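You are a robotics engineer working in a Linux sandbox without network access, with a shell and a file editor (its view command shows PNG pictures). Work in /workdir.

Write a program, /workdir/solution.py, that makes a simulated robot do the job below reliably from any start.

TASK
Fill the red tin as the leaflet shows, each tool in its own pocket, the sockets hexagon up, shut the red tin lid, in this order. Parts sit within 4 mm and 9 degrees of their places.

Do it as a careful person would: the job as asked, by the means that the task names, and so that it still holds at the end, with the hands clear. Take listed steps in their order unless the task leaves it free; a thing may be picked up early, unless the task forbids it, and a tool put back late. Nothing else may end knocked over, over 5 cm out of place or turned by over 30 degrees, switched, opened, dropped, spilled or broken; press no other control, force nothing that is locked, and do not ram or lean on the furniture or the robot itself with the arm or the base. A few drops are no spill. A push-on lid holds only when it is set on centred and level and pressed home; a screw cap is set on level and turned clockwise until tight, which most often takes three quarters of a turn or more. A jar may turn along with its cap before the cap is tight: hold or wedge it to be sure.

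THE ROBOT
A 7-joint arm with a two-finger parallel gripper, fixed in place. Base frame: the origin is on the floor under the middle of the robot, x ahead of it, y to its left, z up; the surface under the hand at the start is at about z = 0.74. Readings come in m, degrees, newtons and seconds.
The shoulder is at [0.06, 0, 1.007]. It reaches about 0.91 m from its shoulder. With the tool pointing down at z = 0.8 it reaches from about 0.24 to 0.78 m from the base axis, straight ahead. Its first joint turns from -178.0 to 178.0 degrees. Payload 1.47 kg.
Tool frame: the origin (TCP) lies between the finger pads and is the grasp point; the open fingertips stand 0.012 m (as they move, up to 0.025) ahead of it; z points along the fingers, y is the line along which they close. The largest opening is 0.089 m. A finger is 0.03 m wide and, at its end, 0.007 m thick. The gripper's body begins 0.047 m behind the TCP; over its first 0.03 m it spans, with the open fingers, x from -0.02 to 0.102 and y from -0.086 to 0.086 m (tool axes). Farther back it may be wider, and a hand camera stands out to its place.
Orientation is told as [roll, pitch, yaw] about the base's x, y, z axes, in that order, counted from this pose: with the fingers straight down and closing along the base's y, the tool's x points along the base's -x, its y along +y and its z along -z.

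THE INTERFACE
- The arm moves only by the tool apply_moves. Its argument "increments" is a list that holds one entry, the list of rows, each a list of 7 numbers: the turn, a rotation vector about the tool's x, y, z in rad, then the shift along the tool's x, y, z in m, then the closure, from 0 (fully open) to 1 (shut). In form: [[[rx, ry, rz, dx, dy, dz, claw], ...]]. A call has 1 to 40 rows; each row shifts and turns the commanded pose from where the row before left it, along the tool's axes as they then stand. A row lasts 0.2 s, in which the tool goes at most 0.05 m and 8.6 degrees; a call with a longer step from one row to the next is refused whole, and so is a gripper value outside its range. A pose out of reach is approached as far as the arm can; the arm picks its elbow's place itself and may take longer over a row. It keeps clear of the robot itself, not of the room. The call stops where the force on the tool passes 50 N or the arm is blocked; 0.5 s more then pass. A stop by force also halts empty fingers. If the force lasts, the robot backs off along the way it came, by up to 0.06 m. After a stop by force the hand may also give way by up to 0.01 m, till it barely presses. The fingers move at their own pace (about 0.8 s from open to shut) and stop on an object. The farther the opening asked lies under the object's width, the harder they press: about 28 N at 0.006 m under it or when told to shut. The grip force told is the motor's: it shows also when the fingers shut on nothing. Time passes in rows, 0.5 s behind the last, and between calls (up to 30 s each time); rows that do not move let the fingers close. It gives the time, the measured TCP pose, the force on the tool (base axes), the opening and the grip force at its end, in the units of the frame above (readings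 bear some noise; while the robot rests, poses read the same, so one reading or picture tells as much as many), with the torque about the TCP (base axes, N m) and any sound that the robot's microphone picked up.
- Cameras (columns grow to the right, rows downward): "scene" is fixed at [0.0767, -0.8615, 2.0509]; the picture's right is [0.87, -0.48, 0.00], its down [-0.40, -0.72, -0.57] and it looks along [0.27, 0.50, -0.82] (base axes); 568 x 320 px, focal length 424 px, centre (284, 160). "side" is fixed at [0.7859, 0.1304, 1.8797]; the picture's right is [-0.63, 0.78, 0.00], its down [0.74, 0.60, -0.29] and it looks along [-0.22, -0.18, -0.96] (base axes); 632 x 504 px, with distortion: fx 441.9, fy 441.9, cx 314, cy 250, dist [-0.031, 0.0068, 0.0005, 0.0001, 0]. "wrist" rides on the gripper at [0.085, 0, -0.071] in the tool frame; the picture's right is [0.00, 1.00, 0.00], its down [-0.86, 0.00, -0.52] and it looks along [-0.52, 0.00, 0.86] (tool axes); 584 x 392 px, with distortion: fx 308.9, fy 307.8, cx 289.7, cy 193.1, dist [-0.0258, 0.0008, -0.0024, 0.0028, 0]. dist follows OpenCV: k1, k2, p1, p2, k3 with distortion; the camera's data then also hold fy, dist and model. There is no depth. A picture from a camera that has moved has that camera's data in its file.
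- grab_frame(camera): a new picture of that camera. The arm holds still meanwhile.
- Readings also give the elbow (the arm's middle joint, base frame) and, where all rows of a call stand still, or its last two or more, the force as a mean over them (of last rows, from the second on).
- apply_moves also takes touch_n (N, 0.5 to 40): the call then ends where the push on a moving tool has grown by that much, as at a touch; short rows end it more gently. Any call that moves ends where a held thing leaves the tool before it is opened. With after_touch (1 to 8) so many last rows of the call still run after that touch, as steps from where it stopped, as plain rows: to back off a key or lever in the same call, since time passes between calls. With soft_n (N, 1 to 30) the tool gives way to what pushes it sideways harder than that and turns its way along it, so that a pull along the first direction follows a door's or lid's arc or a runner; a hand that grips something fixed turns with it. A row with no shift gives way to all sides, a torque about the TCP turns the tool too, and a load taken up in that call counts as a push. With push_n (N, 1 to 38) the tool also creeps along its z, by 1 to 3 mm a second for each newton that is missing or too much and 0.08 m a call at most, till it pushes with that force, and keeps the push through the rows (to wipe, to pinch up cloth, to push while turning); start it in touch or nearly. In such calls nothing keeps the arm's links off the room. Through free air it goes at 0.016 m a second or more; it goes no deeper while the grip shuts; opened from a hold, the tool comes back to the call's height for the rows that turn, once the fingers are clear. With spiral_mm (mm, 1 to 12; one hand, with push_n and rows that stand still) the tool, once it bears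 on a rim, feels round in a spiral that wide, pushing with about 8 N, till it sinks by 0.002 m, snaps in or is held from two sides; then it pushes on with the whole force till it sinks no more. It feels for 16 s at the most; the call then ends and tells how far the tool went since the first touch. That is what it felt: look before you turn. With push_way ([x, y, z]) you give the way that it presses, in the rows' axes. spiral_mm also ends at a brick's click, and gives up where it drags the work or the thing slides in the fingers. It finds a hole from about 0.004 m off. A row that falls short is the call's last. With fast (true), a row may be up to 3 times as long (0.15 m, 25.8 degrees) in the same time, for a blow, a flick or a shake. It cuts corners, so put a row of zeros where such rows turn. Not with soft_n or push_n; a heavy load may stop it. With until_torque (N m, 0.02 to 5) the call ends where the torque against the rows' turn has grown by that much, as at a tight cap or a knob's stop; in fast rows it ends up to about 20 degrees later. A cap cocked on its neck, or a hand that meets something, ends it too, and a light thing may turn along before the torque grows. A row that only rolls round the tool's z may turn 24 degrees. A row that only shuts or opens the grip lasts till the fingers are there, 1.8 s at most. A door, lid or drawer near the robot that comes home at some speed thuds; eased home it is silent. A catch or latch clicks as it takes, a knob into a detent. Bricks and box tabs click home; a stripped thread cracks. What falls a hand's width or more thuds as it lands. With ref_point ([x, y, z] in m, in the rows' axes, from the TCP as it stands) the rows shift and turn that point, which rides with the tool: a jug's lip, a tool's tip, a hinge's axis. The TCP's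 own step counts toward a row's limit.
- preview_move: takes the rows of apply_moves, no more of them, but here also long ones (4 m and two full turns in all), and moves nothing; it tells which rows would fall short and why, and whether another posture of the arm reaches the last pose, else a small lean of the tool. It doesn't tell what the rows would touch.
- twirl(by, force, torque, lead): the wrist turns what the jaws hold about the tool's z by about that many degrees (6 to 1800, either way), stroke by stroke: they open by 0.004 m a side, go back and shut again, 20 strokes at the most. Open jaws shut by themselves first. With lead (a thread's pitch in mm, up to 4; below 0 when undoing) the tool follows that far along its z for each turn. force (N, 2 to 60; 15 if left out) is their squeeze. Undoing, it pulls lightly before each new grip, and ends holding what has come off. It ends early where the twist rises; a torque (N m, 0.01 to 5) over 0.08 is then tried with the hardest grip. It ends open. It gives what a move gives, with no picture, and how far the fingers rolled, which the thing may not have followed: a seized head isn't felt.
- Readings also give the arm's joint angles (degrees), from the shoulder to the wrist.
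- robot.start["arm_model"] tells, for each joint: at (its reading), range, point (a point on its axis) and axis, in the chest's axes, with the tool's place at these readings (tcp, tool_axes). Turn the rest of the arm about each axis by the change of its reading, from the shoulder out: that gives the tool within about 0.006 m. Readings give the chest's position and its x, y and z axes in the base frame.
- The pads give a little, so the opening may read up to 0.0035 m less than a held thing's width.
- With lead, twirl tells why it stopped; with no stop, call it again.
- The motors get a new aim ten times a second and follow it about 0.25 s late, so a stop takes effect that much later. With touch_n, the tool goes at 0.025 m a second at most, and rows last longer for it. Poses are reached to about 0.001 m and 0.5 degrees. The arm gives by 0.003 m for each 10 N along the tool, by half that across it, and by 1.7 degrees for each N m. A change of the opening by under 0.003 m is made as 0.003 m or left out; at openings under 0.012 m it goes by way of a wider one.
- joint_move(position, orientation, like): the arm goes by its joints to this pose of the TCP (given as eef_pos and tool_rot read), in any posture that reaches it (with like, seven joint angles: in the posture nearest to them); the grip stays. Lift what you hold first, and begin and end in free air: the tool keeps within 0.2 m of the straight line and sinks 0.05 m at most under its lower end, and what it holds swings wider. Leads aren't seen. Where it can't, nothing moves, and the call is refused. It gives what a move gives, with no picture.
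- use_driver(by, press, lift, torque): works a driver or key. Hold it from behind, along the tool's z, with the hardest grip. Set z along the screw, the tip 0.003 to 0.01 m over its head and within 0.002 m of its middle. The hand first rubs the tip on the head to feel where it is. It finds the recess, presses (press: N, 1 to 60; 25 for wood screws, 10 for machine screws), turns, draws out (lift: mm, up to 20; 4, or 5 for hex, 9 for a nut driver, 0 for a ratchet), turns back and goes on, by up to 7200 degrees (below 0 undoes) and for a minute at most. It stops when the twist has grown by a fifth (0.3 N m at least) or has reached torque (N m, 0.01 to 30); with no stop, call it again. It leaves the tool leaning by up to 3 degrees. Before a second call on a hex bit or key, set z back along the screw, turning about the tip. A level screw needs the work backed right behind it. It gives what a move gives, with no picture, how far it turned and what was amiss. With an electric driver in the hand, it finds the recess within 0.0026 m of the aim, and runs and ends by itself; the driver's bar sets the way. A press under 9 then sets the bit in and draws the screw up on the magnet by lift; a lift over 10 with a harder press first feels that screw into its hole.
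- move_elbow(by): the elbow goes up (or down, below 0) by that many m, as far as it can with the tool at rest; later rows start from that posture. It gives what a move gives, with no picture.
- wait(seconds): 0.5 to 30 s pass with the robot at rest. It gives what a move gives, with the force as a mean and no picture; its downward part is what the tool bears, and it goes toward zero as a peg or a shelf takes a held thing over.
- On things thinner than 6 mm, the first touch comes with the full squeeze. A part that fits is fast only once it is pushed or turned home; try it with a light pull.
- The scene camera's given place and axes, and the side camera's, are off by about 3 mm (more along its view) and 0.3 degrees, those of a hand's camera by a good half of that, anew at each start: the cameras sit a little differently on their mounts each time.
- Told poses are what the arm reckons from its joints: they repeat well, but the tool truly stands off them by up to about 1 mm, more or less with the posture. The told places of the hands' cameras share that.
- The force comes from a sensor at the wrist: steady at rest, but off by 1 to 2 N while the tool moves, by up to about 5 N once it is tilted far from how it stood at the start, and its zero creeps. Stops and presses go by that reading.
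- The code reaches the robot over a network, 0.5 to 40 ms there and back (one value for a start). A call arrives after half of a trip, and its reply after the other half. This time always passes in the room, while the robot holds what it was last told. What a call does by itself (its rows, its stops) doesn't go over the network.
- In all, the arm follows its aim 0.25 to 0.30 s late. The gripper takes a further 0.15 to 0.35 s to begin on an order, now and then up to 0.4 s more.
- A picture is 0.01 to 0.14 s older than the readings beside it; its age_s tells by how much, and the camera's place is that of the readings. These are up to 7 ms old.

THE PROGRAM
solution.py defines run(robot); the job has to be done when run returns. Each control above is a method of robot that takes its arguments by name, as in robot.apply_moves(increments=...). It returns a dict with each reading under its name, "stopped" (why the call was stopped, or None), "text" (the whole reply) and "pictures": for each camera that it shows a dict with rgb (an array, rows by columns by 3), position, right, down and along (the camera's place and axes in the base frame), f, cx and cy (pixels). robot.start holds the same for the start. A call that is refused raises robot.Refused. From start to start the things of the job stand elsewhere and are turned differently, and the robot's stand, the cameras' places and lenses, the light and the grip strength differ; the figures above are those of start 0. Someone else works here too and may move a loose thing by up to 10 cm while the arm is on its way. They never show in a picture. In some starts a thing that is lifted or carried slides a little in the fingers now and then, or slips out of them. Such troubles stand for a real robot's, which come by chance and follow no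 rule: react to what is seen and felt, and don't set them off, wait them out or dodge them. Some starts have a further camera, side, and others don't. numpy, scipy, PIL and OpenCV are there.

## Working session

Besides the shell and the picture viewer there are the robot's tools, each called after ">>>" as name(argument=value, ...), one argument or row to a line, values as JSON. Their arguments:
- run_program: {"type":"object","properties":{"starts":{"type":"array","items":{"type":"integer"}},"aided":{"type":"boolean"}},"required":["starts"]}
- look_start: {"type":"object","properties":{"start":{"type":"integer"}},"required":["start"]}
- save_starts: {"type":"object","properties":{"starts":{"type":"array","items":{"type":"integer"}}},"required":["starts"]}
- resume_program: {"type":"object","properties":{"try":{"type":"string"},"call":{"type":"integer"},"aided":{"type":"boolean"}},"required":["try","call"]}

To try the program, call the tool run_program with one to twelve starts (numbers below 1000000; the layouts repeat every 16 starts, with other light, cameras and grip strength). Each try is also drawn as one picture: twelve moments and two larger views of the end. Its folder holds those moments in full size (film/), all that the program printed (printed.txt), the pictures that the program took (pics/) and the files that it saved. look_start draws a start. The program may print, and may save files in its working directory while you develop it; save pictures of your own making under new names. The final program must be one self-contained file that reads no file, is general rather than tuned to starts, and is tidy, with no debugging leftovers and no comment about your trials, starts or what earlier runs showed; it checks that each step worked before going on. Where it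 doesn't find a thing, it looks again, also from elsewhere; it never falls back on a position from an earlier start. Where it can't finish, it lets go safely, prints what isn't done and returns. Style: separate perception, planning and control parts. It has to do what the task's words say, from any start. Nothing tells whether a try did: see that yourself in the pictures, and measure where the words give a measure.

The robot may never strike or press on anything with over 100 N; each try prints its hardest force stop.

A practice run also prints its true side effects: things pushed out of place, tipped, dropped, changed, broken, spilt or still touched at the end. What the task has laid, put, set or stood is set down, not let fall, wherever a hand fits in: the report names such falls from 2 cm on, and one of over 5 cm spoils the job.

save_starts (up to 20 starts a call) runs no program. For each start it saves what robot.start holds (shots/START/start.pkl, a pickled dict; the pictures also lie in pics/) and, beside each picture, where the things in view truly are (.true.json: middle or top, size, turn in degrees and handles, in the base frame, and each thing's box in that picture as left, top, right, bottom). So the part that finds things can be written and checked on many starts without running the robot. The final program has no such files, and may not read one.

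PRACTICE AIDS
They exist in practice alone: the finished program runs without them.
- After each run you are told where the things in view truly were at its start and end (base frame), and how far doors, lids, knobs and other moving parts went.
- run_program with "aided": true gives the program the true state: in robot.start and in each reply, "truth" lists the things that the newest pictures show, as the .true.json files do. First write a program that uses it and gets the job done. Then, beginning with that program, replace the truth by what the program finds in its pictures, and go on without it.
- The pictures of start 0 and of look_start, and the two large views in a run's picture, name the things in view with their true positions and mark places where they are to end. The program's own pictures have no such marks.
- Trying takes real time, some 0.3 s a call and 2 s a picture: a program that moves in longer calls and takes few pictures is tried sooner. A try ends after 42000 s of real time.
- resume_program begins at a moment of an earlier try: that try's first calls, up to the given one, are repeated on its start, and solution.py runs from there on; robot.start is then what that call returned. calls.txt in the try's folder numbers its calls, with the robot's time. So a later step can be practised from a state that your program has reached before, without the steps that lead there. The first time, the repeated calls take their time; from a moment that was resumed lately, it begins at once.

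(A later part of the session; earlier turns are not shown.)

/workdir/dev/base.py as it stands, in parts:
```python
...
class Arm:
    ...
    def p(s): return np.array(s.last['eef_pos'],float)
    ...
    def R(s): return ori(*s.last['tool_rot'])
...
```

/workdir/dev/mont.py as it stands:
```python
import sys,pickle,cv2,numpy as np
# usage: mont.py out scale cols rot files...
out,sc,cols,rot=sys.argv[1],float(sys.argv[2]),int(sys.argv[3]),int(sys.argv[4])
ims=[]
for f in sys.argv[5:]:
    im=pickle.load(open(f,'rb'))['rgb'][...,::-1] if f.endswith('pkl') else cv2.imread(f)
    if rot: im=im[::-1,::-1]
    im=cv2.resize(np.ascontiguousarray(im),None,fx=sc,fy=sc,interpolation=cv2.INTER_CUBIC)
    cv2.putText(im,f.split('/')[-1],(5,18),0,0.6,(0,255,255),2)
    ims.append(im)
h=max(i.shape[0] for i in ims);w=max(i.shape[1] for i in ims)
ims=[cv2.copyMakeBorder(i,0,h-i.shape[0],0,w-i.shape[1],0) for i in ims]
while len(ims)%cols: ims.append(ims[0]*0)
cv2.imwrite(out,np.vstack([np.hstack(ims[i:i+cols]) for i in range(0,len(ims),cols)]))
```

>>> run_program(
  starts=[0],
  aided=true,
)

```text
start 0: the program ran to its end; ended at 60 s after 59 calls; force stops 0; side effects: none; picture: runs/003_start0/film.png
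truly, at the start (base frame, m): twenty-two millimetre chrome socket middle [0.747, 0.106, 0.767], turned -126.0 degrees; nineteen millimetre chrome socket middle [0.411, -0.107, 0.755], turned -107.0 degrees; seventeen millimetre chrome socket middle [0.51, -0.003, 0.767], turned -30.0 degrees; fifteen millimetre chrome socket middle [0.628, -0.056, 0.767], turned 8.0 degrees; fourteen millimetre chrome socket middle [0.452, 0.172, 0.755], turned -54.0 degrees; thirteen millimetre chrome socket middle [0.519, 0.152, 0.749], turned -180.0 degrees; twelve millimetre chrome socket middle [0.659, 0.023, 0.767], turned -32.0 degrees; eleven millimetre chrome socket middle [0.726, -0.052, 0.767], turned -166.0 degrees; ten millimetre chrome socket middle [0.474, 0.043, 0.767], turned -7.0 degrees; red cross bit middle [0.692, -0.017, 0.769], turned -90.0 degrees; yellow hex bit middle [0.692, 0.103, 0.769], turned -90.0 degrees; green star bit middle [0.692, 0.013, 0.769], turned -90.0 degrees; blue flat bit middle [0.692, -0.047, 0.769], turned -90.0 degrees; orange square bit middle [0.692, 0.043, 0.769], turned -90.0 degrees; white triangle bit middle [0.692, 0.073, 0.769], turned -90.0 degrees; large knurled ratchet middle [0.581, -0.432, 0.771], turned 0.0 degrees
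truly, at the end (base frame, m): twenty-two millimetre chrome socket middle [0.747, 0.106, 0.767], turned -126.0 degrees; nineteen millimetre chrome socket middle [0.411, -0.107, 0.755], turned -107.0 degrees; seventeen millimetre chrome socket middle [0.51, -0.003, 0.767], turned -30.0 degrees; fifteen millimetre chrome socket middle [0.628, -0.056, 0.767], turned 8.0 degrees; fourteen millimetre chrome socket middle [0.452, 0.172, 0.755], turned -54.0 degrees; thirteen millimetre chrome socket middle [0.519, 0.152, 0.749], turned -180.0 degrees; twelve millimetre chrome socket middle [0.659, 0.023, 0.767], turned -32.0 degrees; eleven millimetre chrome socket middle [0.726, -0.052, 0.767], turned -166.0 degrees; ten millimetre chrome socket middle [0.474, 0.043, 0.767], turned -7.0 degrees; large knurled ratchet middle [0.581, -0.432, 0.771], turned 0.0 degrees; small knurled ratchet middle [0.569, -0.484, 0.772], turned 0.0 degrees; long chrome extension middle [0.427, -0.466, 0.747], turned -89.0 degrees; short chrome extension middle [0.496, -0.6, 0.756], turned 54.0 degrees; red tin lid middle [0.703, -0.232, 0.822], turned to 130.0 degrees (shut 0.0, open 130.0); red tin middle [0.555, -0.232, 0.762], turned -90.0 degrees; grey work board middle [0.617, -0.232, 0.752], turned -90.0 degrees
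truly, parts that move: red tin lid turns from 0 (shut) to 130 (open) degrees: 130 at the start, 130 to 130 on the way, 130 at the end
.07, -0.09, 0.06]}
0
go err [-0.2  0.   0.2] [-0.2  0.1 -0.2] p [0.5281, -0.232, 0.9463] None F [-0.5, -1.2, 0.6] w 0.0888 0.0 t 27.0 q [-34, -2, 5, 133, 33, 26, -55] 
go err [-0.2  0.  -0.7] [-0.2  0.1 -0.2] p [0.5267, -0.232, 0.8854] None F [-0.6, -0.9, 0.7] w 0.0888 0.1 t 28.2 q [-33, 4, 6, 135, 44, 18, -66] 
go err [ 0.2  0.1 -0.6] [-0.2  0.1 -0.2] p [0.5264, -0.3099, 0.8555] None F [-0.7, -1.0, 0.6] w 0.0888 0.0 t 29.7 q [-38, 15, 3, 125, 48, 21, -78] 
go err [ 0.2  0.6 -0.8] [-0.1 -0.   0. ] p [0.5264, -0.1494, 0.8553] None F [-0.8, -1.1, 0.6] w 0.0888 0.1 t 31.4 q [-26, 4, 12, 142, 54, 8, -66] 
go err [ 0.3  0.5 -0.6] [-0.1  0.   0.1] p [0.5555, -0.2579, 0.9458] None F [-0.5, 0.1, -0.1] w 0.0888 0.0 t 34.0 q [-21, 12, -5, 108, -6, 52, 37] 
go err [ 0.3  0.4 -0.1] [-0.2  0.1  0.2] p [0.5403, -0.3186, 0.8699] None F [0.0, 0.0, 0.2] w 0.0888 0.1 t 35.7 q [-25, 26, -10, 99, 5, 55, 53] 
go err [0.3 0.6 0.1] [ 0.  -0.1  0.2] p [0.5403, -0.1784, 0.8701] None F [-0.3, -0.4, 0.1] w 0.0888 0.1 t 37.3 q [-14, 14, -7, 116, 2, 50, 68] 
go err [-0.1 -0.5 -0.7] [ 0.1 -0.2 -0.2] p [0.5009, -0.255, 0.9121] None F [-0.1, 0.0, 0.2] w 0.0888 0.0 t 39.9 q [-14, 11, -17, 113, 4, 56, 117] 
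go err [ 0.2  0.7 -0.7] [ 0.2  0.1 -0.2] p [0.5571, -0.2215, 0.9177] None F [0.3, 0.9, -0.6] w 0.0888 0.2 t 41.4 q [-7, 31, -13, 83, -12, 83, 134] 
go err [-0.3  0.3 -0.5] [-0.2  0.  -0.1] p [0.5275, -0.2247, 0.9676] None F [-0.8, -0.5, -0.2] w 0.0888 0.0 t 45.8 q [-10, -5, -15, 132, -8, 28, 11] 
go err [ 0.2  0.4 -0.9] [-0.  -0.1 -0.1] p [0.5554, -0.2052, 0.9455] None F [0.0, -0.5, 0.4] w 0.0888 0.1 t 49.2 q [-12, 14, -16, 105, 16, 62, -94] 
go err [ 0.6 -0.2 -0.6] [0.1 0.  0.2] p [0.5406, -0.2812, 0.8694] None F [0.2, -0.3, 0.0] w 0.0888 0.0 t 50.9 q [-17, 23, -15, 104, 7, 54, -126] 
go err [-0.2  0.5 -1.2] [0.1 0.  0.1] p [0.5398, -0.1405, 0.8688] None F [0.0, -0.2, 0.2] w 0.0888 0.0 t 52.5 q [-6, 13, -11, 118, 3, 49, -109] 
go err [ 0.1  0.2 -0.8] [-0.2 -0.2  0. ] p [0.5112, -0.1973, 0.912] None F [0.1, -0.8, 0.3] w 0.0888 0.1 t 54.5 q [-14, 8, -10, 117, 2, 55, -155] 
go err [ 0.4  0.3 -1. ] [-0.2 -0.3 -0. ] p [0.5004, -0.0997, 1.099] None F [0.1, -0.2, 0.0] w 0.0888 0.0 t 58.3 q [-8, -5, -4, 101, -1, 84, -32] 
go err [-64.9 -64.7 -99.4] [ 17.9 -49.   -0.1] p [0.5351, -0.0647, 1.1506] None F [0.4, 0.8, -0.8] w 0.0888 0.0 t 59.8 q [0, 40, -2, 28, -13, 137, -30] {'out of reach, approached as far as the arm can': 'row 5 (row 5: the arm is stretched; short by 0.014 m and 5.0 degrees)'}
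```

```bash
cd /workdir; R=$(ls -d runs/* | tail -1); cat $R/printed.txt | cut -c1-200; python3 dev/mont.py view/a.png 1 3 0 $R/c0[0-8].pkl; python3 dev/mont.py view/b.png 1 3 0 $R/s*.pkl $R/f*.pkl
```

```text
jm err [ 0.4 -0.1 -0.3] [0.1 0.1 0.1] p [0.5004, -0.2301, 1.0497] None F [-0.2, 0.1, 0.0] w 0.0888 0.1 t 4.4 q [-34, 4, 7, 99, 0, 78, -27] 
wait err [0.3 0.1 0. ] [0.1 0.1 0.1] p [0.5003, -0.2299, 1.05] None F [-0.2, 0.0, 0.2] w 0.0888 0.0 t 5.4 q [-34, 4, 7, 99, 0, 78, -27] {'mean force': [-0.12, 0.06, 0.07]}
wait err [ 0.4  0.1 -0.1] [0.1 0.1 0.1] p [0.5004, -0.2299, 1.0499] None F [-0.2, 0.0, 0.2] w 0.0888 0.1 t 6.4 q [-34, 4, 7, 99, 0, 78, -27] {'mean force': [-0.1, 0.06, 0.06]}
go err [-0.1  0.5  0.3] [0.1 0.1 0.1] p [0.4999, -0.2295, 1.0003] None F [0.0, 0.4, 0.1] w 0.0888 0.0 t 7.5 q [-34, 4, 7, 107, 0, 70, -27] 
wait err [-0.3 -0.1  0.1] [0.1 0.1 0.1] p [0.4997, -0.2301, 1.0001] None F [0.0, 0.1, 0.0] w 0.0888 0.1 t 8.5 q [-34, 4, 7, 107, 0, 69, -27] {'mean force': [-0.07, 0.14, 0.08]}
go err [-0.2 -0.1  0.2] [0.1 0.1 0.1] p [0.4998, -0.2301, 1.0002] None F [0.0, 0.1, 0.0] w 0.0888 0.1 t 9.3 q [-34, 4, 7, 107, 0, 69, -27] {'mean force': [-0.07, 0.12, 0.07]}
go err [0.7 0.3 0.2] [0.1 0.1 0.1] p [0.5012, -0.2297, 1.0002] None F [0.0, 0.1, -0.1] w 0.0888 0.0 t 10.0 q [-34, 4, 7, 106, 0, 70, -27] 
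go err [0.1 0.2 0.2] [0.1 0.1 0.1] p [0.5011, -0.2298, 1.0002] None F [-0.1, 0.0, 0.0] w 0.0888 0.0 t 10.8 q [-34, 4, 7, 106, 0, 70, -27] 
go err [-0.4  0.2  0.2] [0.1 0.1 0.1] p [0.5011, -0.2298, 1.0002] None F [-0.1, 0.1, 0.1] w 0.0888 0.0 t 11.5 q [-34, 4, 7, 106, 0, 70, -27] 
go err [ 0.4 -0.3  0. ] [0.1 0.1 0.1] p [0.5019, -0.2303, 1.0] None F [-0.1, 0.0, -0.1] w 0.0667 0.2 t 12.9 q [-34, 4, 7, 106, 0, 70, -27] {'mean force': [-0.06, 0.07, 0.02]}
0.25
go err [ 0.4 -0.3  0. ] [0.1 0.1 0.1] p [0.5019, -0.2303, 1.0] None F [-0.2, -0.1, 0.1] w 0.044 0.1 t 14.2 q [-34, 4, 7, 106, 0, 70, -27] {'mean force': [-0.09, 0.04, 0.03]}
0.5
go err [ 0.4 -0.3  0. ] [0.1 0.1 0.1] p [0.5019, -0.2303, 1.0] None F [-0.1, -0.1, 0.0] w 0.0359 0.1 t 15.4 q [-34, 4, 7, 106, 0, 70, -27] {'mean force': [-0.1, 0.02, 0.02]}
0.6
go err [ 0.4 -0.3  0. ] [0.1 0.1 0.1] p [0.5019, -0.2303, 1.0] None F [-0.1, -0.2, 0.0] w 0.0267 0.0 t 16.6 q [-34, 4, 7, 106, 0, 70, -27] {'mean force': [-0.09, 0.02, 0.01]}
0.7
go err [ 0.4 -0.3  0. ] [0.1 0.1 0.1] p [0.5019, -0.2303, 1.0] None F [-0.2, 0.1, 0.1] w 0.0181 0.2 t 17.7 q [-34, 4, 7, 106, 0, 70, -27] {'mean force': [-0.11, 0.01, 0.02]}
0.8
go err [ 0.4 -0.3  0. ] [0.1 0.1 0.1] p [0.5019, -0.2303, 1.0] None F [-0.1, 0.0, 0.0] w 0.0081 0.0 t 18.9 q [-34, 4, 7, 106, 0, 70, -27] {'mean force': [-0.07, 0.04, 0.01]}
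0.9
go err [ 0.4 -0.3  0. ] [0.1 0.1 0.1] p [0.5019, -0.2303, 1.0] None F [-0.1, 0.1, 0.1] w 0.0043 0.1 t 20.2 q [-34, 4, 7, 106, 0, 70, -27] {'mean force': [-0.06, -0.02, 0.0]}
0.95
go err [ 0.4 -0.3  0. ] [0.1 0.1 0.1] p [0.5019, -0.2303, 1.0] None F [0.2, 0.1, 0.2] w 0.0 23.1 t 21.2 q [-34, 4, 7, 106, 0, 70, -27] {'mean force': [-0.04, -0.03, -0.01]}
1.0
go err [ 0.4 -0.3  0. ] [0.1 0.1 0.1] p [0.5019, -0.2303, 1.0] None F [0.0, -0.1, 0.1] w 0.0127 0.1 t 22.6 q [-34, 4, 7, 106, 0, 70, -27] {'mean force': [-0.03, -0.02, 0.0]}
0.85
go err [ 0.4 -0.3  0. ] [0.1 0.1 0.1] p [0.5019, -0.2303, 1.0] None F [0.0, -0.2, 0.0] w 0.0448 0.1 t 23.9 q [-34, 4, 7, 106, 0, 70, -27] {'mean force': [-0.05, -0.04, 0.03]}
0.5
go err [ 0.4 -0.3  0. ] [0.1 0.1 0.1] p [0.5019, -0.2303, 1.0] None F [-0.2, -0.2, 0.0] w 0.0888 0.0 t 25.2 q [-34, 4, 7, 106, 0, 70, -27] {'mean force': [-0.07, -0.09, 0.06]}
0
go err [-0.2  0.   0.2] [-0.2  0.1 -0.2] p [0.5281, -0.232, 0.9463] None F [-0.5, -1.2, 0.6] w 0.0888 0.0 t 27.0 q [-34, -2, 5, 133, 33, 26, -55] 
go err [-0.2  0.  -0.7] [-0.2  0.1 -0.2] p [0.5267, -0.232, 0.8854] None F [-0.6, -0.9, 0.7] w 0.0888 0.1 t 28.2 q [-33, 4, 6, 135, 44, 18, -66] 
go err [ 0.2  0.1 -0.6] [-0.2  0.1 -0.2] p [0.5264, -0.3099, 0.8555] None F [-0.7, -1.0, 0.6] w 0.0888 0.0 t 29.7 q [-38, 15, 3, 125, 48, 21, -78] 
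go err [ 0.2  0.6 -0.8] [-0.1 -0.   0. ] p [0.5264, -0.1494, 0.8553] None F [-0.8, -1.1, 0.6] w 0.0888 0.1 t 31.4 q [-26, 4, 12, 142, 54, 8, -66] 
go err [ 0.3  0.5 -0.6] [-0.1  0.   0.1] p [0.5555, -0.2579, 0.9458] None F [-0.5, 0.1, -0.1] w 0.0888 0.0 t 34.0 q [-21, 12, -5, 108, -6, 52, 37] 
go err [ 0.3  0.4 -0.1] [-0.2  0.1  0.2] p [0.5403, -0.3186, 0.8699] None F [0.0, 0.0, 0.2] w 0.0888 0.1 t 35.7 q [-25, 26, -10, 99, 5, 55, 53] 
go err [0.3 0.6 0.1] [ 0.  -0.1  0.2] p [0.5403, -0.1784, 0.8701] None F [-0.3, -0.4, 0.1] w 0.0888 0.1 t 37.3 q [-14, 14, -7, 116, 2, 50, 68] 
go err [-0.1 -0.5 -0.7] [ 0.1 -0.2 -0.2] p [0.5009, -0.255, 0.9121] None F [-0.1, 0.0, 0.2] w 0.0888 0.0 t 39.9 q [-14, 11, -17, 113, 4, 56, 117] 
go err [ 0.2  0.7 -0.7] [ 0.2  0.1 -0.2] p [0.5571, -0.2215, 0.9177] None F [0.3, 0.9, -0.6] w 0.0888 0.2 t 41.4 q [-7, 31, -13, 83, -12, 83, 134] 
go err [-0.3  0.3 -0.5] [-0.2  0.  -0.1] p [0.5275, -0.2247, 0.9676] None F [-0.8, -0.5, -0.2] w 0.0888 0.0 t 45.8 q [-10, -5, -15, 132, -8, 28, 11] 
go err [ 0.2  0.4 -0.9] [-0.  -0.1 -0.1] p [0.5554, -0.2052, 0.9455] None F [0.0, -0.5, 0.4] w 0.0888 0.1 t 49.2 q [-12, 14, -16, 105, 16, 62, -94] 
go err [ 0.6 -0.2 -0.6] [0.1 0.  0.2] p [0.5406, -0.2812, 0.8694] None F [0.2, -0.3, 0.0] w 0.0888 0.0 t 50.9 q [-17, 23, -15, 104, 7, 54, -126] 
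go err [-0.2  0.5 -1.2] [0.1 0.  0.1] p [0.5398, -0.1405, 0.8688] None F [0.0, -0.2, 0.2] w 0.0888 0.0 t 52.5 q [-6, 13, -11, 118, 3, 49, -109] 
go err [ 0.1  0.2 -0.8] [-0.2 -0.2  0. ] p [0.5112, -0.1973, 0.912] None F [0.1, -0.8, 0.3] w 0.0888 0.1 t 54.5 q [-14, 8, -10, 117, 2, 55, -155] 
go err [ 0.4  0.3 -1. ] [-0.2 -0.3 -0. ] p [0.5004, -0.0997, 1.099] None F [0.1, -0.2, 0.0] w 0.0888 0.0 t 58.3 q [-8, -5, -4, 101, -1, 84, -32] 
go err [-64.9 -64.7 -99.4] [ 17.9 -49.   -0.1] p [0.5351, -0.0647, 1.1506] None F [0.4, 0.8, -0.8] w 0.0888 0.0 t 59.8 q [0, 40, -2, 28, -13, 137, -30] {'out of reach, approached as far as the arm can
```

View /workdir/view/a.png

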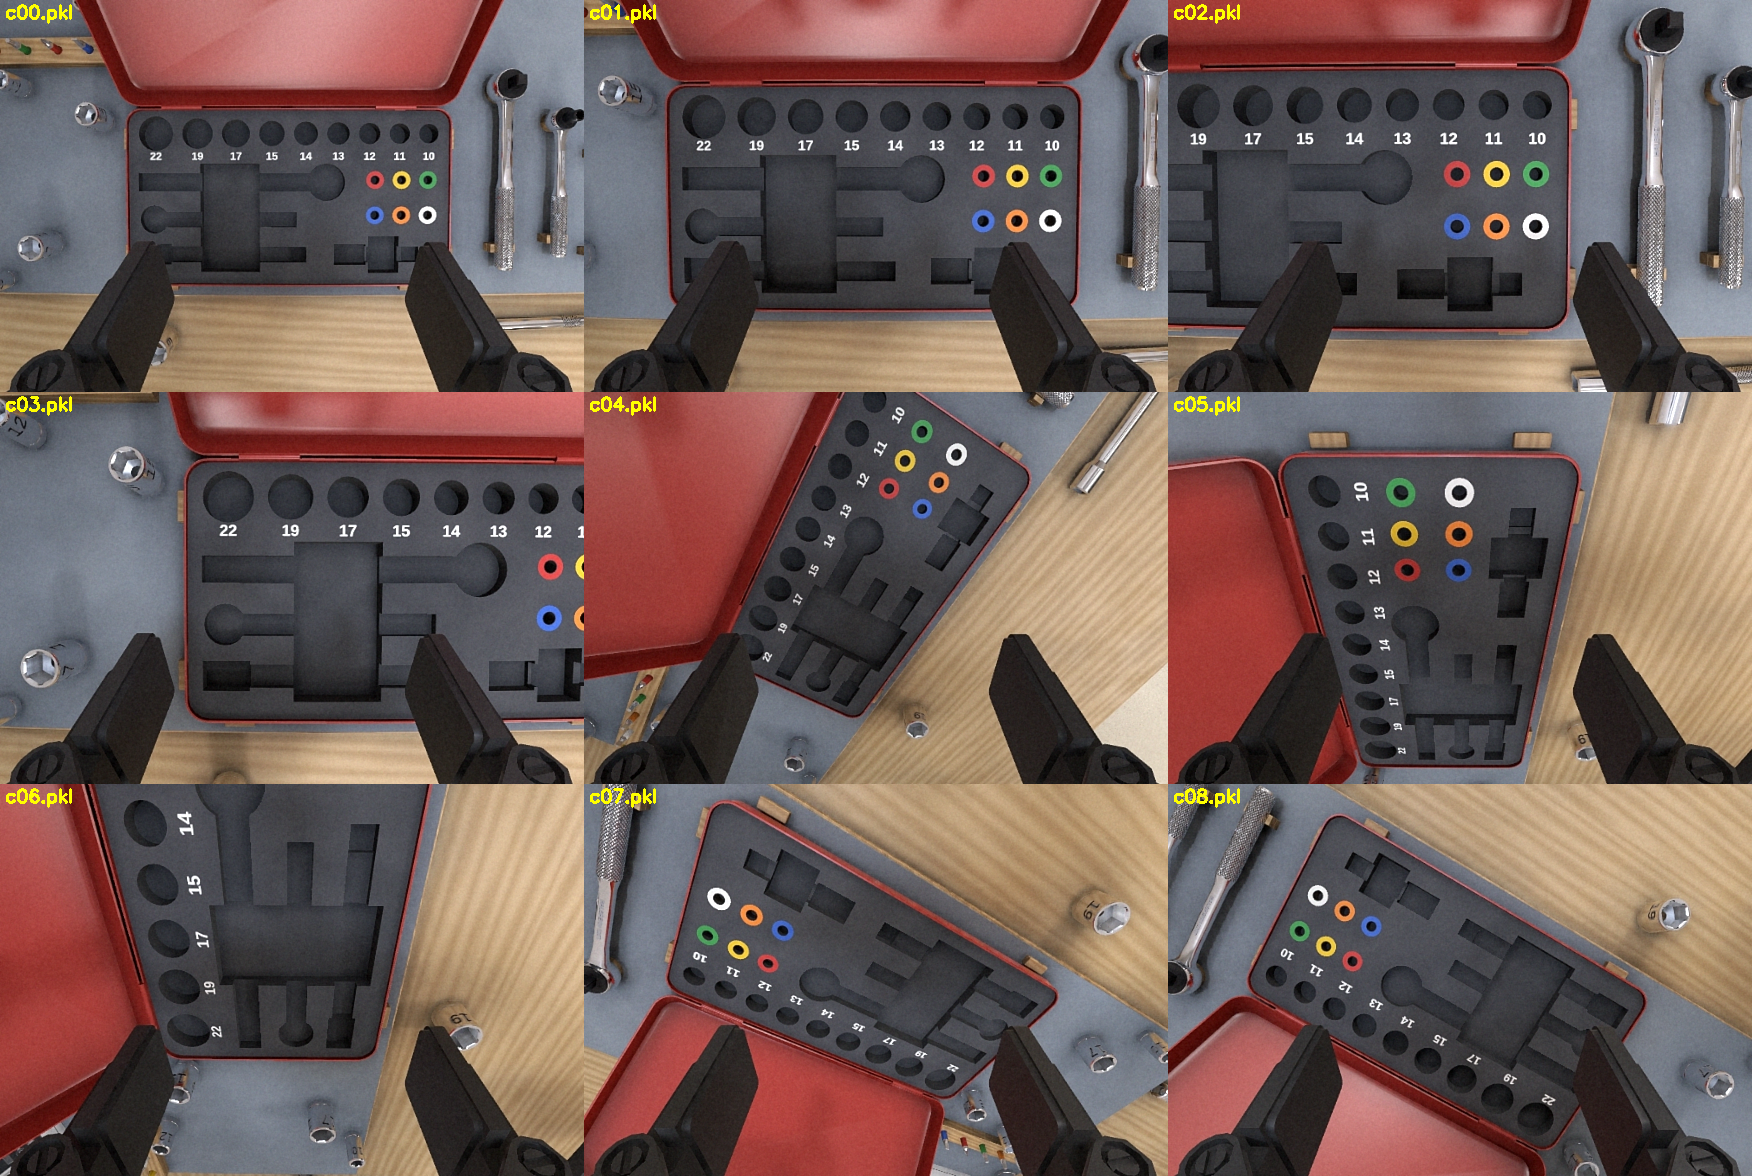

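View /workdir/view/b.png

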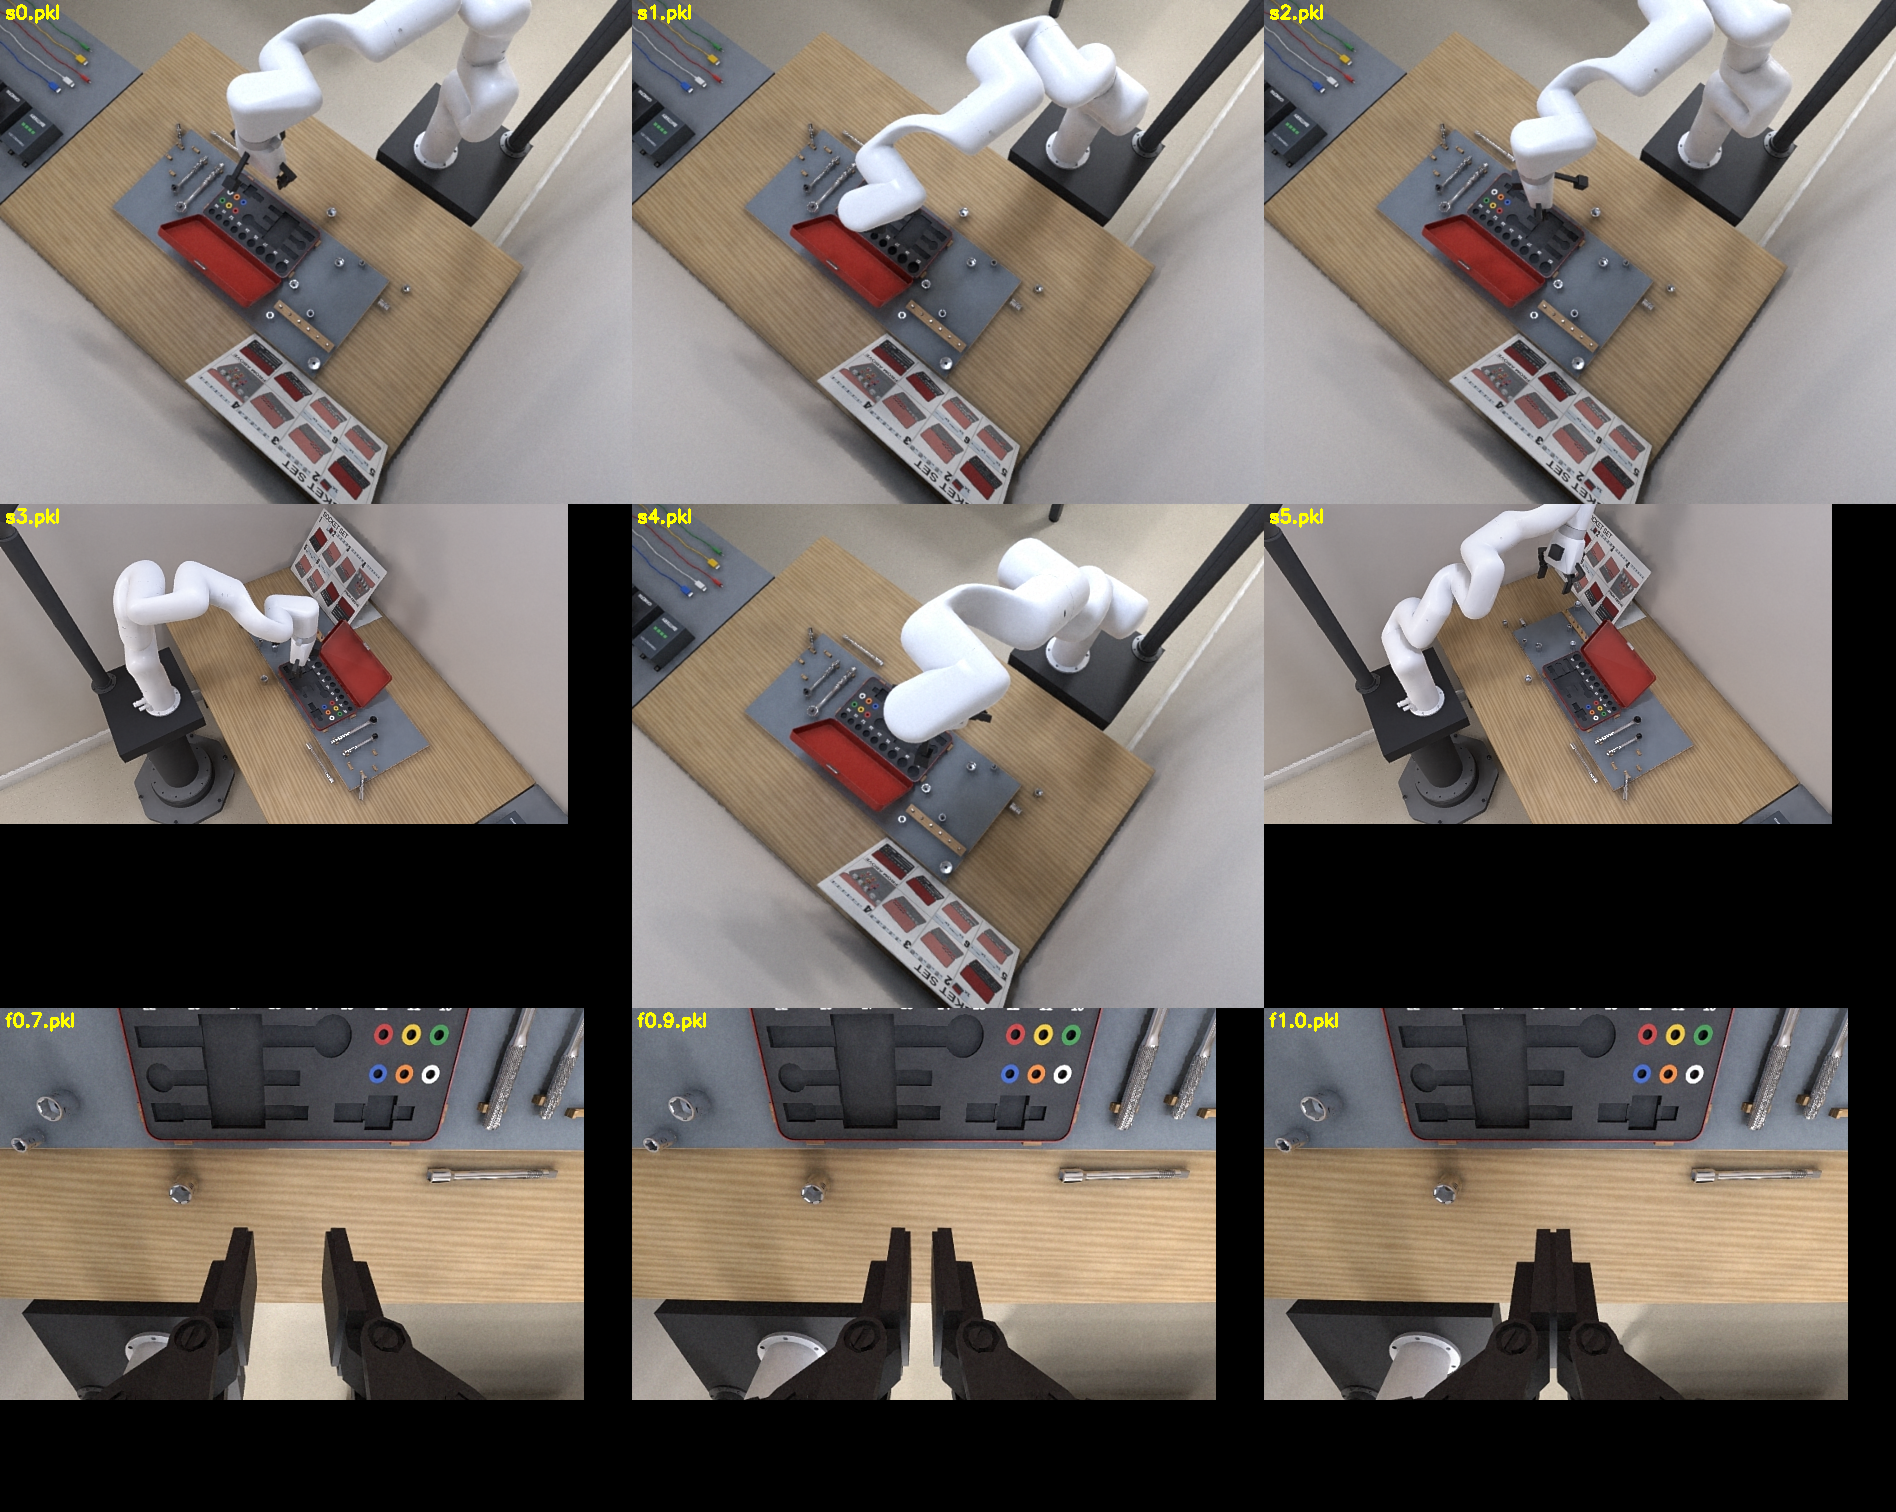

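```bash
cd /workdir; ls runs; cat > dev/cam.py <<'E'
import numpy as np, cv2, pickle, glob
from scipy.spatial.transform import Rotation as Rot
class View:
    def __init__(s,pic,he=np.zeros(6)):
        s.pic=pic; s.rgb=pic['rgb']; R=np.array([pic['right'],pic['down'],pic['along']],float).T
        u,_,vt=np.linalg.svd(R); R=u@vt
        s.R=R@Rot.from_rotvec(he[3:]).as_matrix(); s.p=np.array(pic['position'],float)+R@he[:3]
        s.fx=pic['f']; s.fy=pic.get('fy',s.fx); s.cx=pic['cx']; s.cy=pic['cy']; s.d=np.array(pic.get('dist',np.zeros(5)),float)
    def proj(s,P):
        c=(np.asarray(P)-s.p)@s.R; x=c[...,0]/c[...,2]; y=c[...,1]/c[...,2]; r2=x*x+y*y; k1,k2,p1,p2,k3=s.d
        g=1+r2*(k1+r2*(k2+r2*k3))
        return np.stack([s.cx+s.fx*(x*g+2*p1*x*y+p2*(r2+2*x*x)), s.cy+s.fy*(y*g+p1*(r2+2*y*y)+2*p2*x*y)],-1)
    def ray(s,uv):
        K=np.array([[s.fx,0,s.cx],[0,s.fy,s.cy],[0,0,1]]); n=cv2.undistortPoints(np.asarray(uv,float).reshape(-1,1,2),K,s.d).reshape(-1,2)
        return np.c_[n,np.ones(len(n))]@s.R.T
    def onz(s,uv,z):
        r=s.ray(uv); return s.p+r*((z-s.p[2])/r[:,2])[:,None]
    def rect(s,x0,x1,y0,y1,z,res):
        # rows: x decreasing, cols: y decreasing
        X,Y=np.meshgrid(np.arange(x1,x0,-res),np.arange(y1,y0,-res),indexing='ij')
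        uv=s.proj(np.stack([X,Y,X*0+z],-1)).astype(np.float32)
        return cv2.remap(s.rgb,uv[...,0],uv[...,1],cv2.INTER_CUBIC),X,Y
def load(f,he=np.zeros(6)): return View(pickle.load(open(f,'rb')),he)
E
cat > dev/ba.py <<'E'
import sys; sys.path.insert(0,'dev')
from cam import *
from scipy.optimize import least_squares
fs=sorted(glob.glob('runs/003_start0/c*.pkl'))
V=[load(f) for f in fs]
im,X,Y=V[1].rect(0.46,0.65,-0.39,-0.07,0.771,0.0002)
cv2.imwrite('view/a.png',np.clip(im[...,::-1]*1.0,0,255))
g=im.max(2); n,l,st,c=cv2.connectedComponentsWithStats((cv2.morphologyEx((g>130).astype(np.uint8),cv2.MORPH_CLOSE,np.ones((9,25)))))
for s_,c_ in zip(st,c):
    if 500<s_[4]<6000: print(s_,round(0.65-c_[1]*2e-4-0.555,4),round(-0.07-c_[0]*2e-4+0.232,4))
E
python3 dev/ba.py
```

```text
002_start0
003_start0
[ 181  255   53   37 1718] 0.0404 0.1206
[ 372  255   52   37 1613] 0.0405 0.0822
[ 546  255   53   38 1573] 0.0405 0.0476
[ 710  255   53   38 1725] 0.0403 0.0145
[ 863  256   56   39 1803] 0.04 -0.0161
[1011  256   52   39 1737] 0.04 -0.0456
[1151  257   54   38 1725] 0.0398 -0.0737
[1288  257   54   39 1676] 0.0397 -0.1008
[1421  257   52   39 1700] 0.0397 -0.1276
[1161  343   83   83 4142] 0.0182 -0.0785
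[1282  343   83   84 4237] 0.0181 -0.1026
[1404  345   80   80 3671] 0.018 -0.1268
[1161  504   83   83 4298] -0.014 -0.0784
[1282  504   83   84 4316] -0.0141 -0.1025
[1402  504   84   84 4292] -0.0141 -0.1266
[ 504  867  731   10 3605] -0.0791 -0.0282[ WARN:0@0.752] global loadsave.cpp:1063 imwrite_ Unsupported depth image for selected encoder is fallbacked to CV_8U.
```

View /workdir/view/a.png

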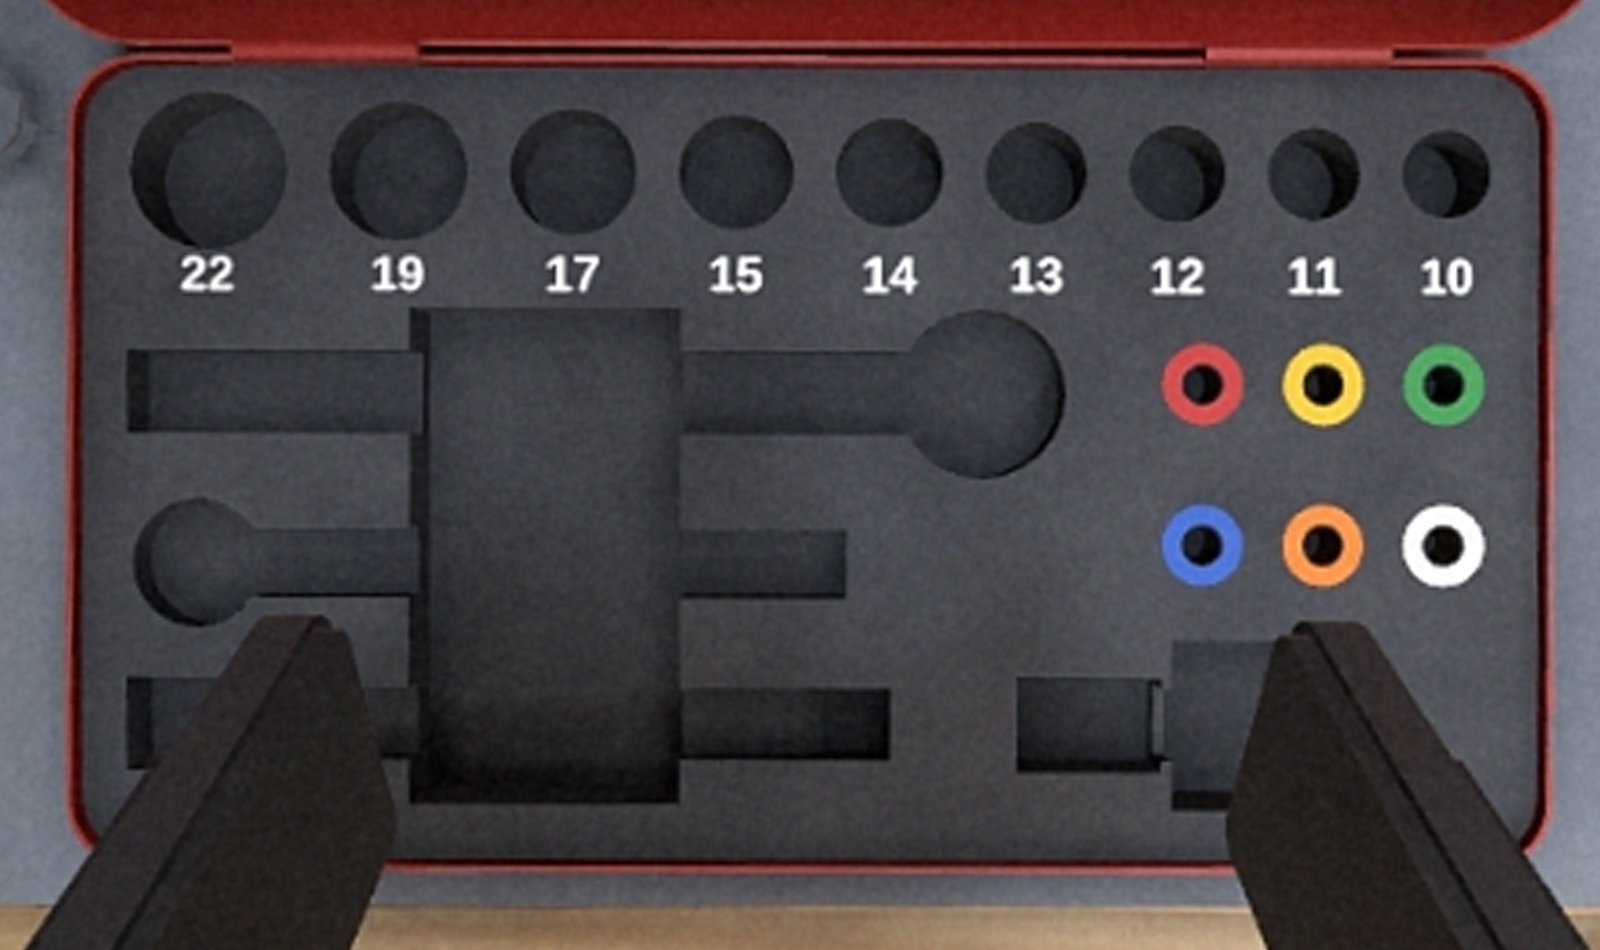

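```bash
cd /workdir; cat > dev/ba.py <<'E'
import sys; sys.path.insert(0,'dev')
from cam import *
from scipy.optimize import least_squares
fs=sorted(glob.glob('runs/003_start0/c*.pkl'))
pics=[pickle.load(open(f,'rb')) for f in fs]
F=np.array([[0.04,y] for y in (.1206,.0822,.0476,.0145,-.0161,-.0456,-.0737,-.1008,-.1276)]+[[x,y] for x in (.018,-.014) for y in (-.0785,-.1025,-.1265)])+[0.555,-0.232]
he=np.zeros(6); z=0.771
def measure(v,P,ring):
    a=np.arange(-0.0105,0.0106,0.00025); X,Y=np.meshgrid(a,a,indexing='ij')
    uv=v.proj(P+np.stack([X,Y,0*X],-1)).astype(np.float32)
    if uv.min()<0 or uv[...,0].max()>583 or uv[...,1].max()>391: return None
    c=v.proj(P)
    if c[1]>225 and abs(c[0]-290)>100: return None
    g=cv2.remap(v.rgb.max(2).astype(np.float32),uv[...,0],uv[...,1],cv2.INTER_LINEAR)
    m=(np.hypot(X,Y)<0.0105) if ring else ((abs(X)<0.0062)&(abs(Y)<0.009))
    lo=np.percentile(g[m],25); hi=np.percentile(g[m],97)
    if hi<lo+40: return None
    w=np.clip((g-lo)/(hi-lo)-0.15,0,0.7)*m
    return v.proj(P+[(w*X).sum()/w.sum(),(w*Y).sum()/w.sum(),0])
for it in range(4):
    obs=[]
    for i,p in enumerate(pics):
        v=View(p,he)
        for j,f in enumerate(F):
            o=measure(v,np.r_[f,z],j>=9)
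            if o is not None: obs.append((i,j,*o))
    obs=np.array(obs)
    def res(x):
        out=[]
        for i,p in enumerate(pics):
            o=obs[obs[:,0]==i]; v=View(p,x[:6]); P=np.c_[x[7:].reshape(-1,2)[o[:,1].astype(int)],np.full(len(o),x[6])]
            out.append((v.proj(P)-o[:,2:]).ravel())
        return np.concatenate(out)
    r=least_squares(res,np.r_[he,z,F.ravel()],x_scale=1e-3,loss='soft_l1',f_scale=0.5)
    he=r.x[:6]; z=r.x[6]; F=r.x[7:].reshape(-1,2)
    print(len(obs),'rms',np.sqrt(np.mean(r.fun**2)),'he',np.round(he[:3]*1e3,2),np.round(np.degrees(he[3:]),2),z)
print(np.round((F-[0.555,-0.232])*1e3,2))
e=r.fun.reshape(-1,2)
for i in range(len(pics)): print(i,(obs[:,0]==i).sum(),np.round(e[obs[:,0]==i].mean(0),2),np.round(e[obs[:,0]==i].std(0),2))
np.save('dev/he0.npy',he)
# averaged orthophoto
acc=0;wt=0
for i in (0,1,2,3,5,6,11,12):
    v=View(pics[i],he); im,X,Y=v.rect(0.465,0.645,-0.387,-0.077,z,0.0002); uv=v.proj(np.stack([X,Y,0*X+z],-1))
    m=(uv[...,0]>0)&(uv[...,0]<583)&(uv[...,1]>0)&(uv[...,1]<391)&~((uv[...,1]>235)&(abs(uv[...,0]-290)>105))
    acc=acc+im*m[...,None].astype(float); wt=wt+m
im=(acc/np.maximum(wt,1)[...,None]); np.save('dev/ortho.npy',im)
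im=np.clip((im-15)*3,0,255).astype(np.uint8)[...,::-1].copy()
for k in range(-15,16):
    c=int(round((0.155-k*0.01)/2e-4)); cv2.line(im,(c,0),(c,12),(0,255,255)); cv2.putText(im,str(k*10),(c-14,26),0,0.4,(0,255,255))
for k in range(-8,9):
    c=int(round((0.09-k*0.01)/2e-4)); cv2.line(im,(0,c),(12,c),(0,255,255)); cv2.putText(im,str(k*10),(14,c+4),0,0.4,(0,255,255))
cv2.imwrite('view/a.png',im)
E
python3 dev/ba.py
```

```text
187 rms 0.3712438138510721 he [-0.46  1.88  3.11] [ 0.05  0.17 -0.14] 0.7694598720671479
187 rms 0.15967123849990073 he [-0.41  2.    3.36] [ 0.01  0.17 -0.18] 0.7692740938998526
187 rms 0.1598853805828988 he [-0.41  2.    3.36] [ 0.01  0.17 -0.18] 0.7692749745486542
187 rms 0.1599376737786074 he [-0.41  2.    3.36] [ 0.01  0.17 -0.18] 0.7692751741170957
[[  37.66  119.61]
 [  37.77   81.39]
 [  38.08   47.19]
 [  37.78   14.37]
 [  37.67  -16.18]
 [  37.78  -45.41]
 [  37.63  -73.37]
 [  37.57 -100.26]
 [  37.81 -127.  ]
 [  16.3   -78.19]
 [  16.3  -102.15]
 [  16.34 -126.14]
 [ -15.69  -78.15]
 [ -15.68 -102.15]
 [ -15.63 -126.12]]
0 15 [-0.14 -0.04] [0.13 0.04]
1 15 [-0.09  0.04] [0.08 0.03]
2 14 [-0.14  0.06] [0.09 0.05]
3 8 [-0.12 -0.08] [0.16 0.07]
4 14 [0.06 0.14] [0.04 0.07]
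5 15 [-0.06 -0.08] [0.07 0.11]
6 5 [0.05 0.06] [0.06 0.09]
7 15 [ 0.   -0.09] [0.08 0.07]
8 15 [-0.17 -0.2 ] [0.08 0.09]
9 15 [0.25 0.17] [0.06 0.05]
10 14 [ 0.08 -0.21] [0.06 0.08]
11 12 [0.12 0.2 ] [0.09 0.08]
12 15 [0.3  0.14] [0.06 0.12]
13 15 [ 0.01 -0.09] [0.1 0.1]
```

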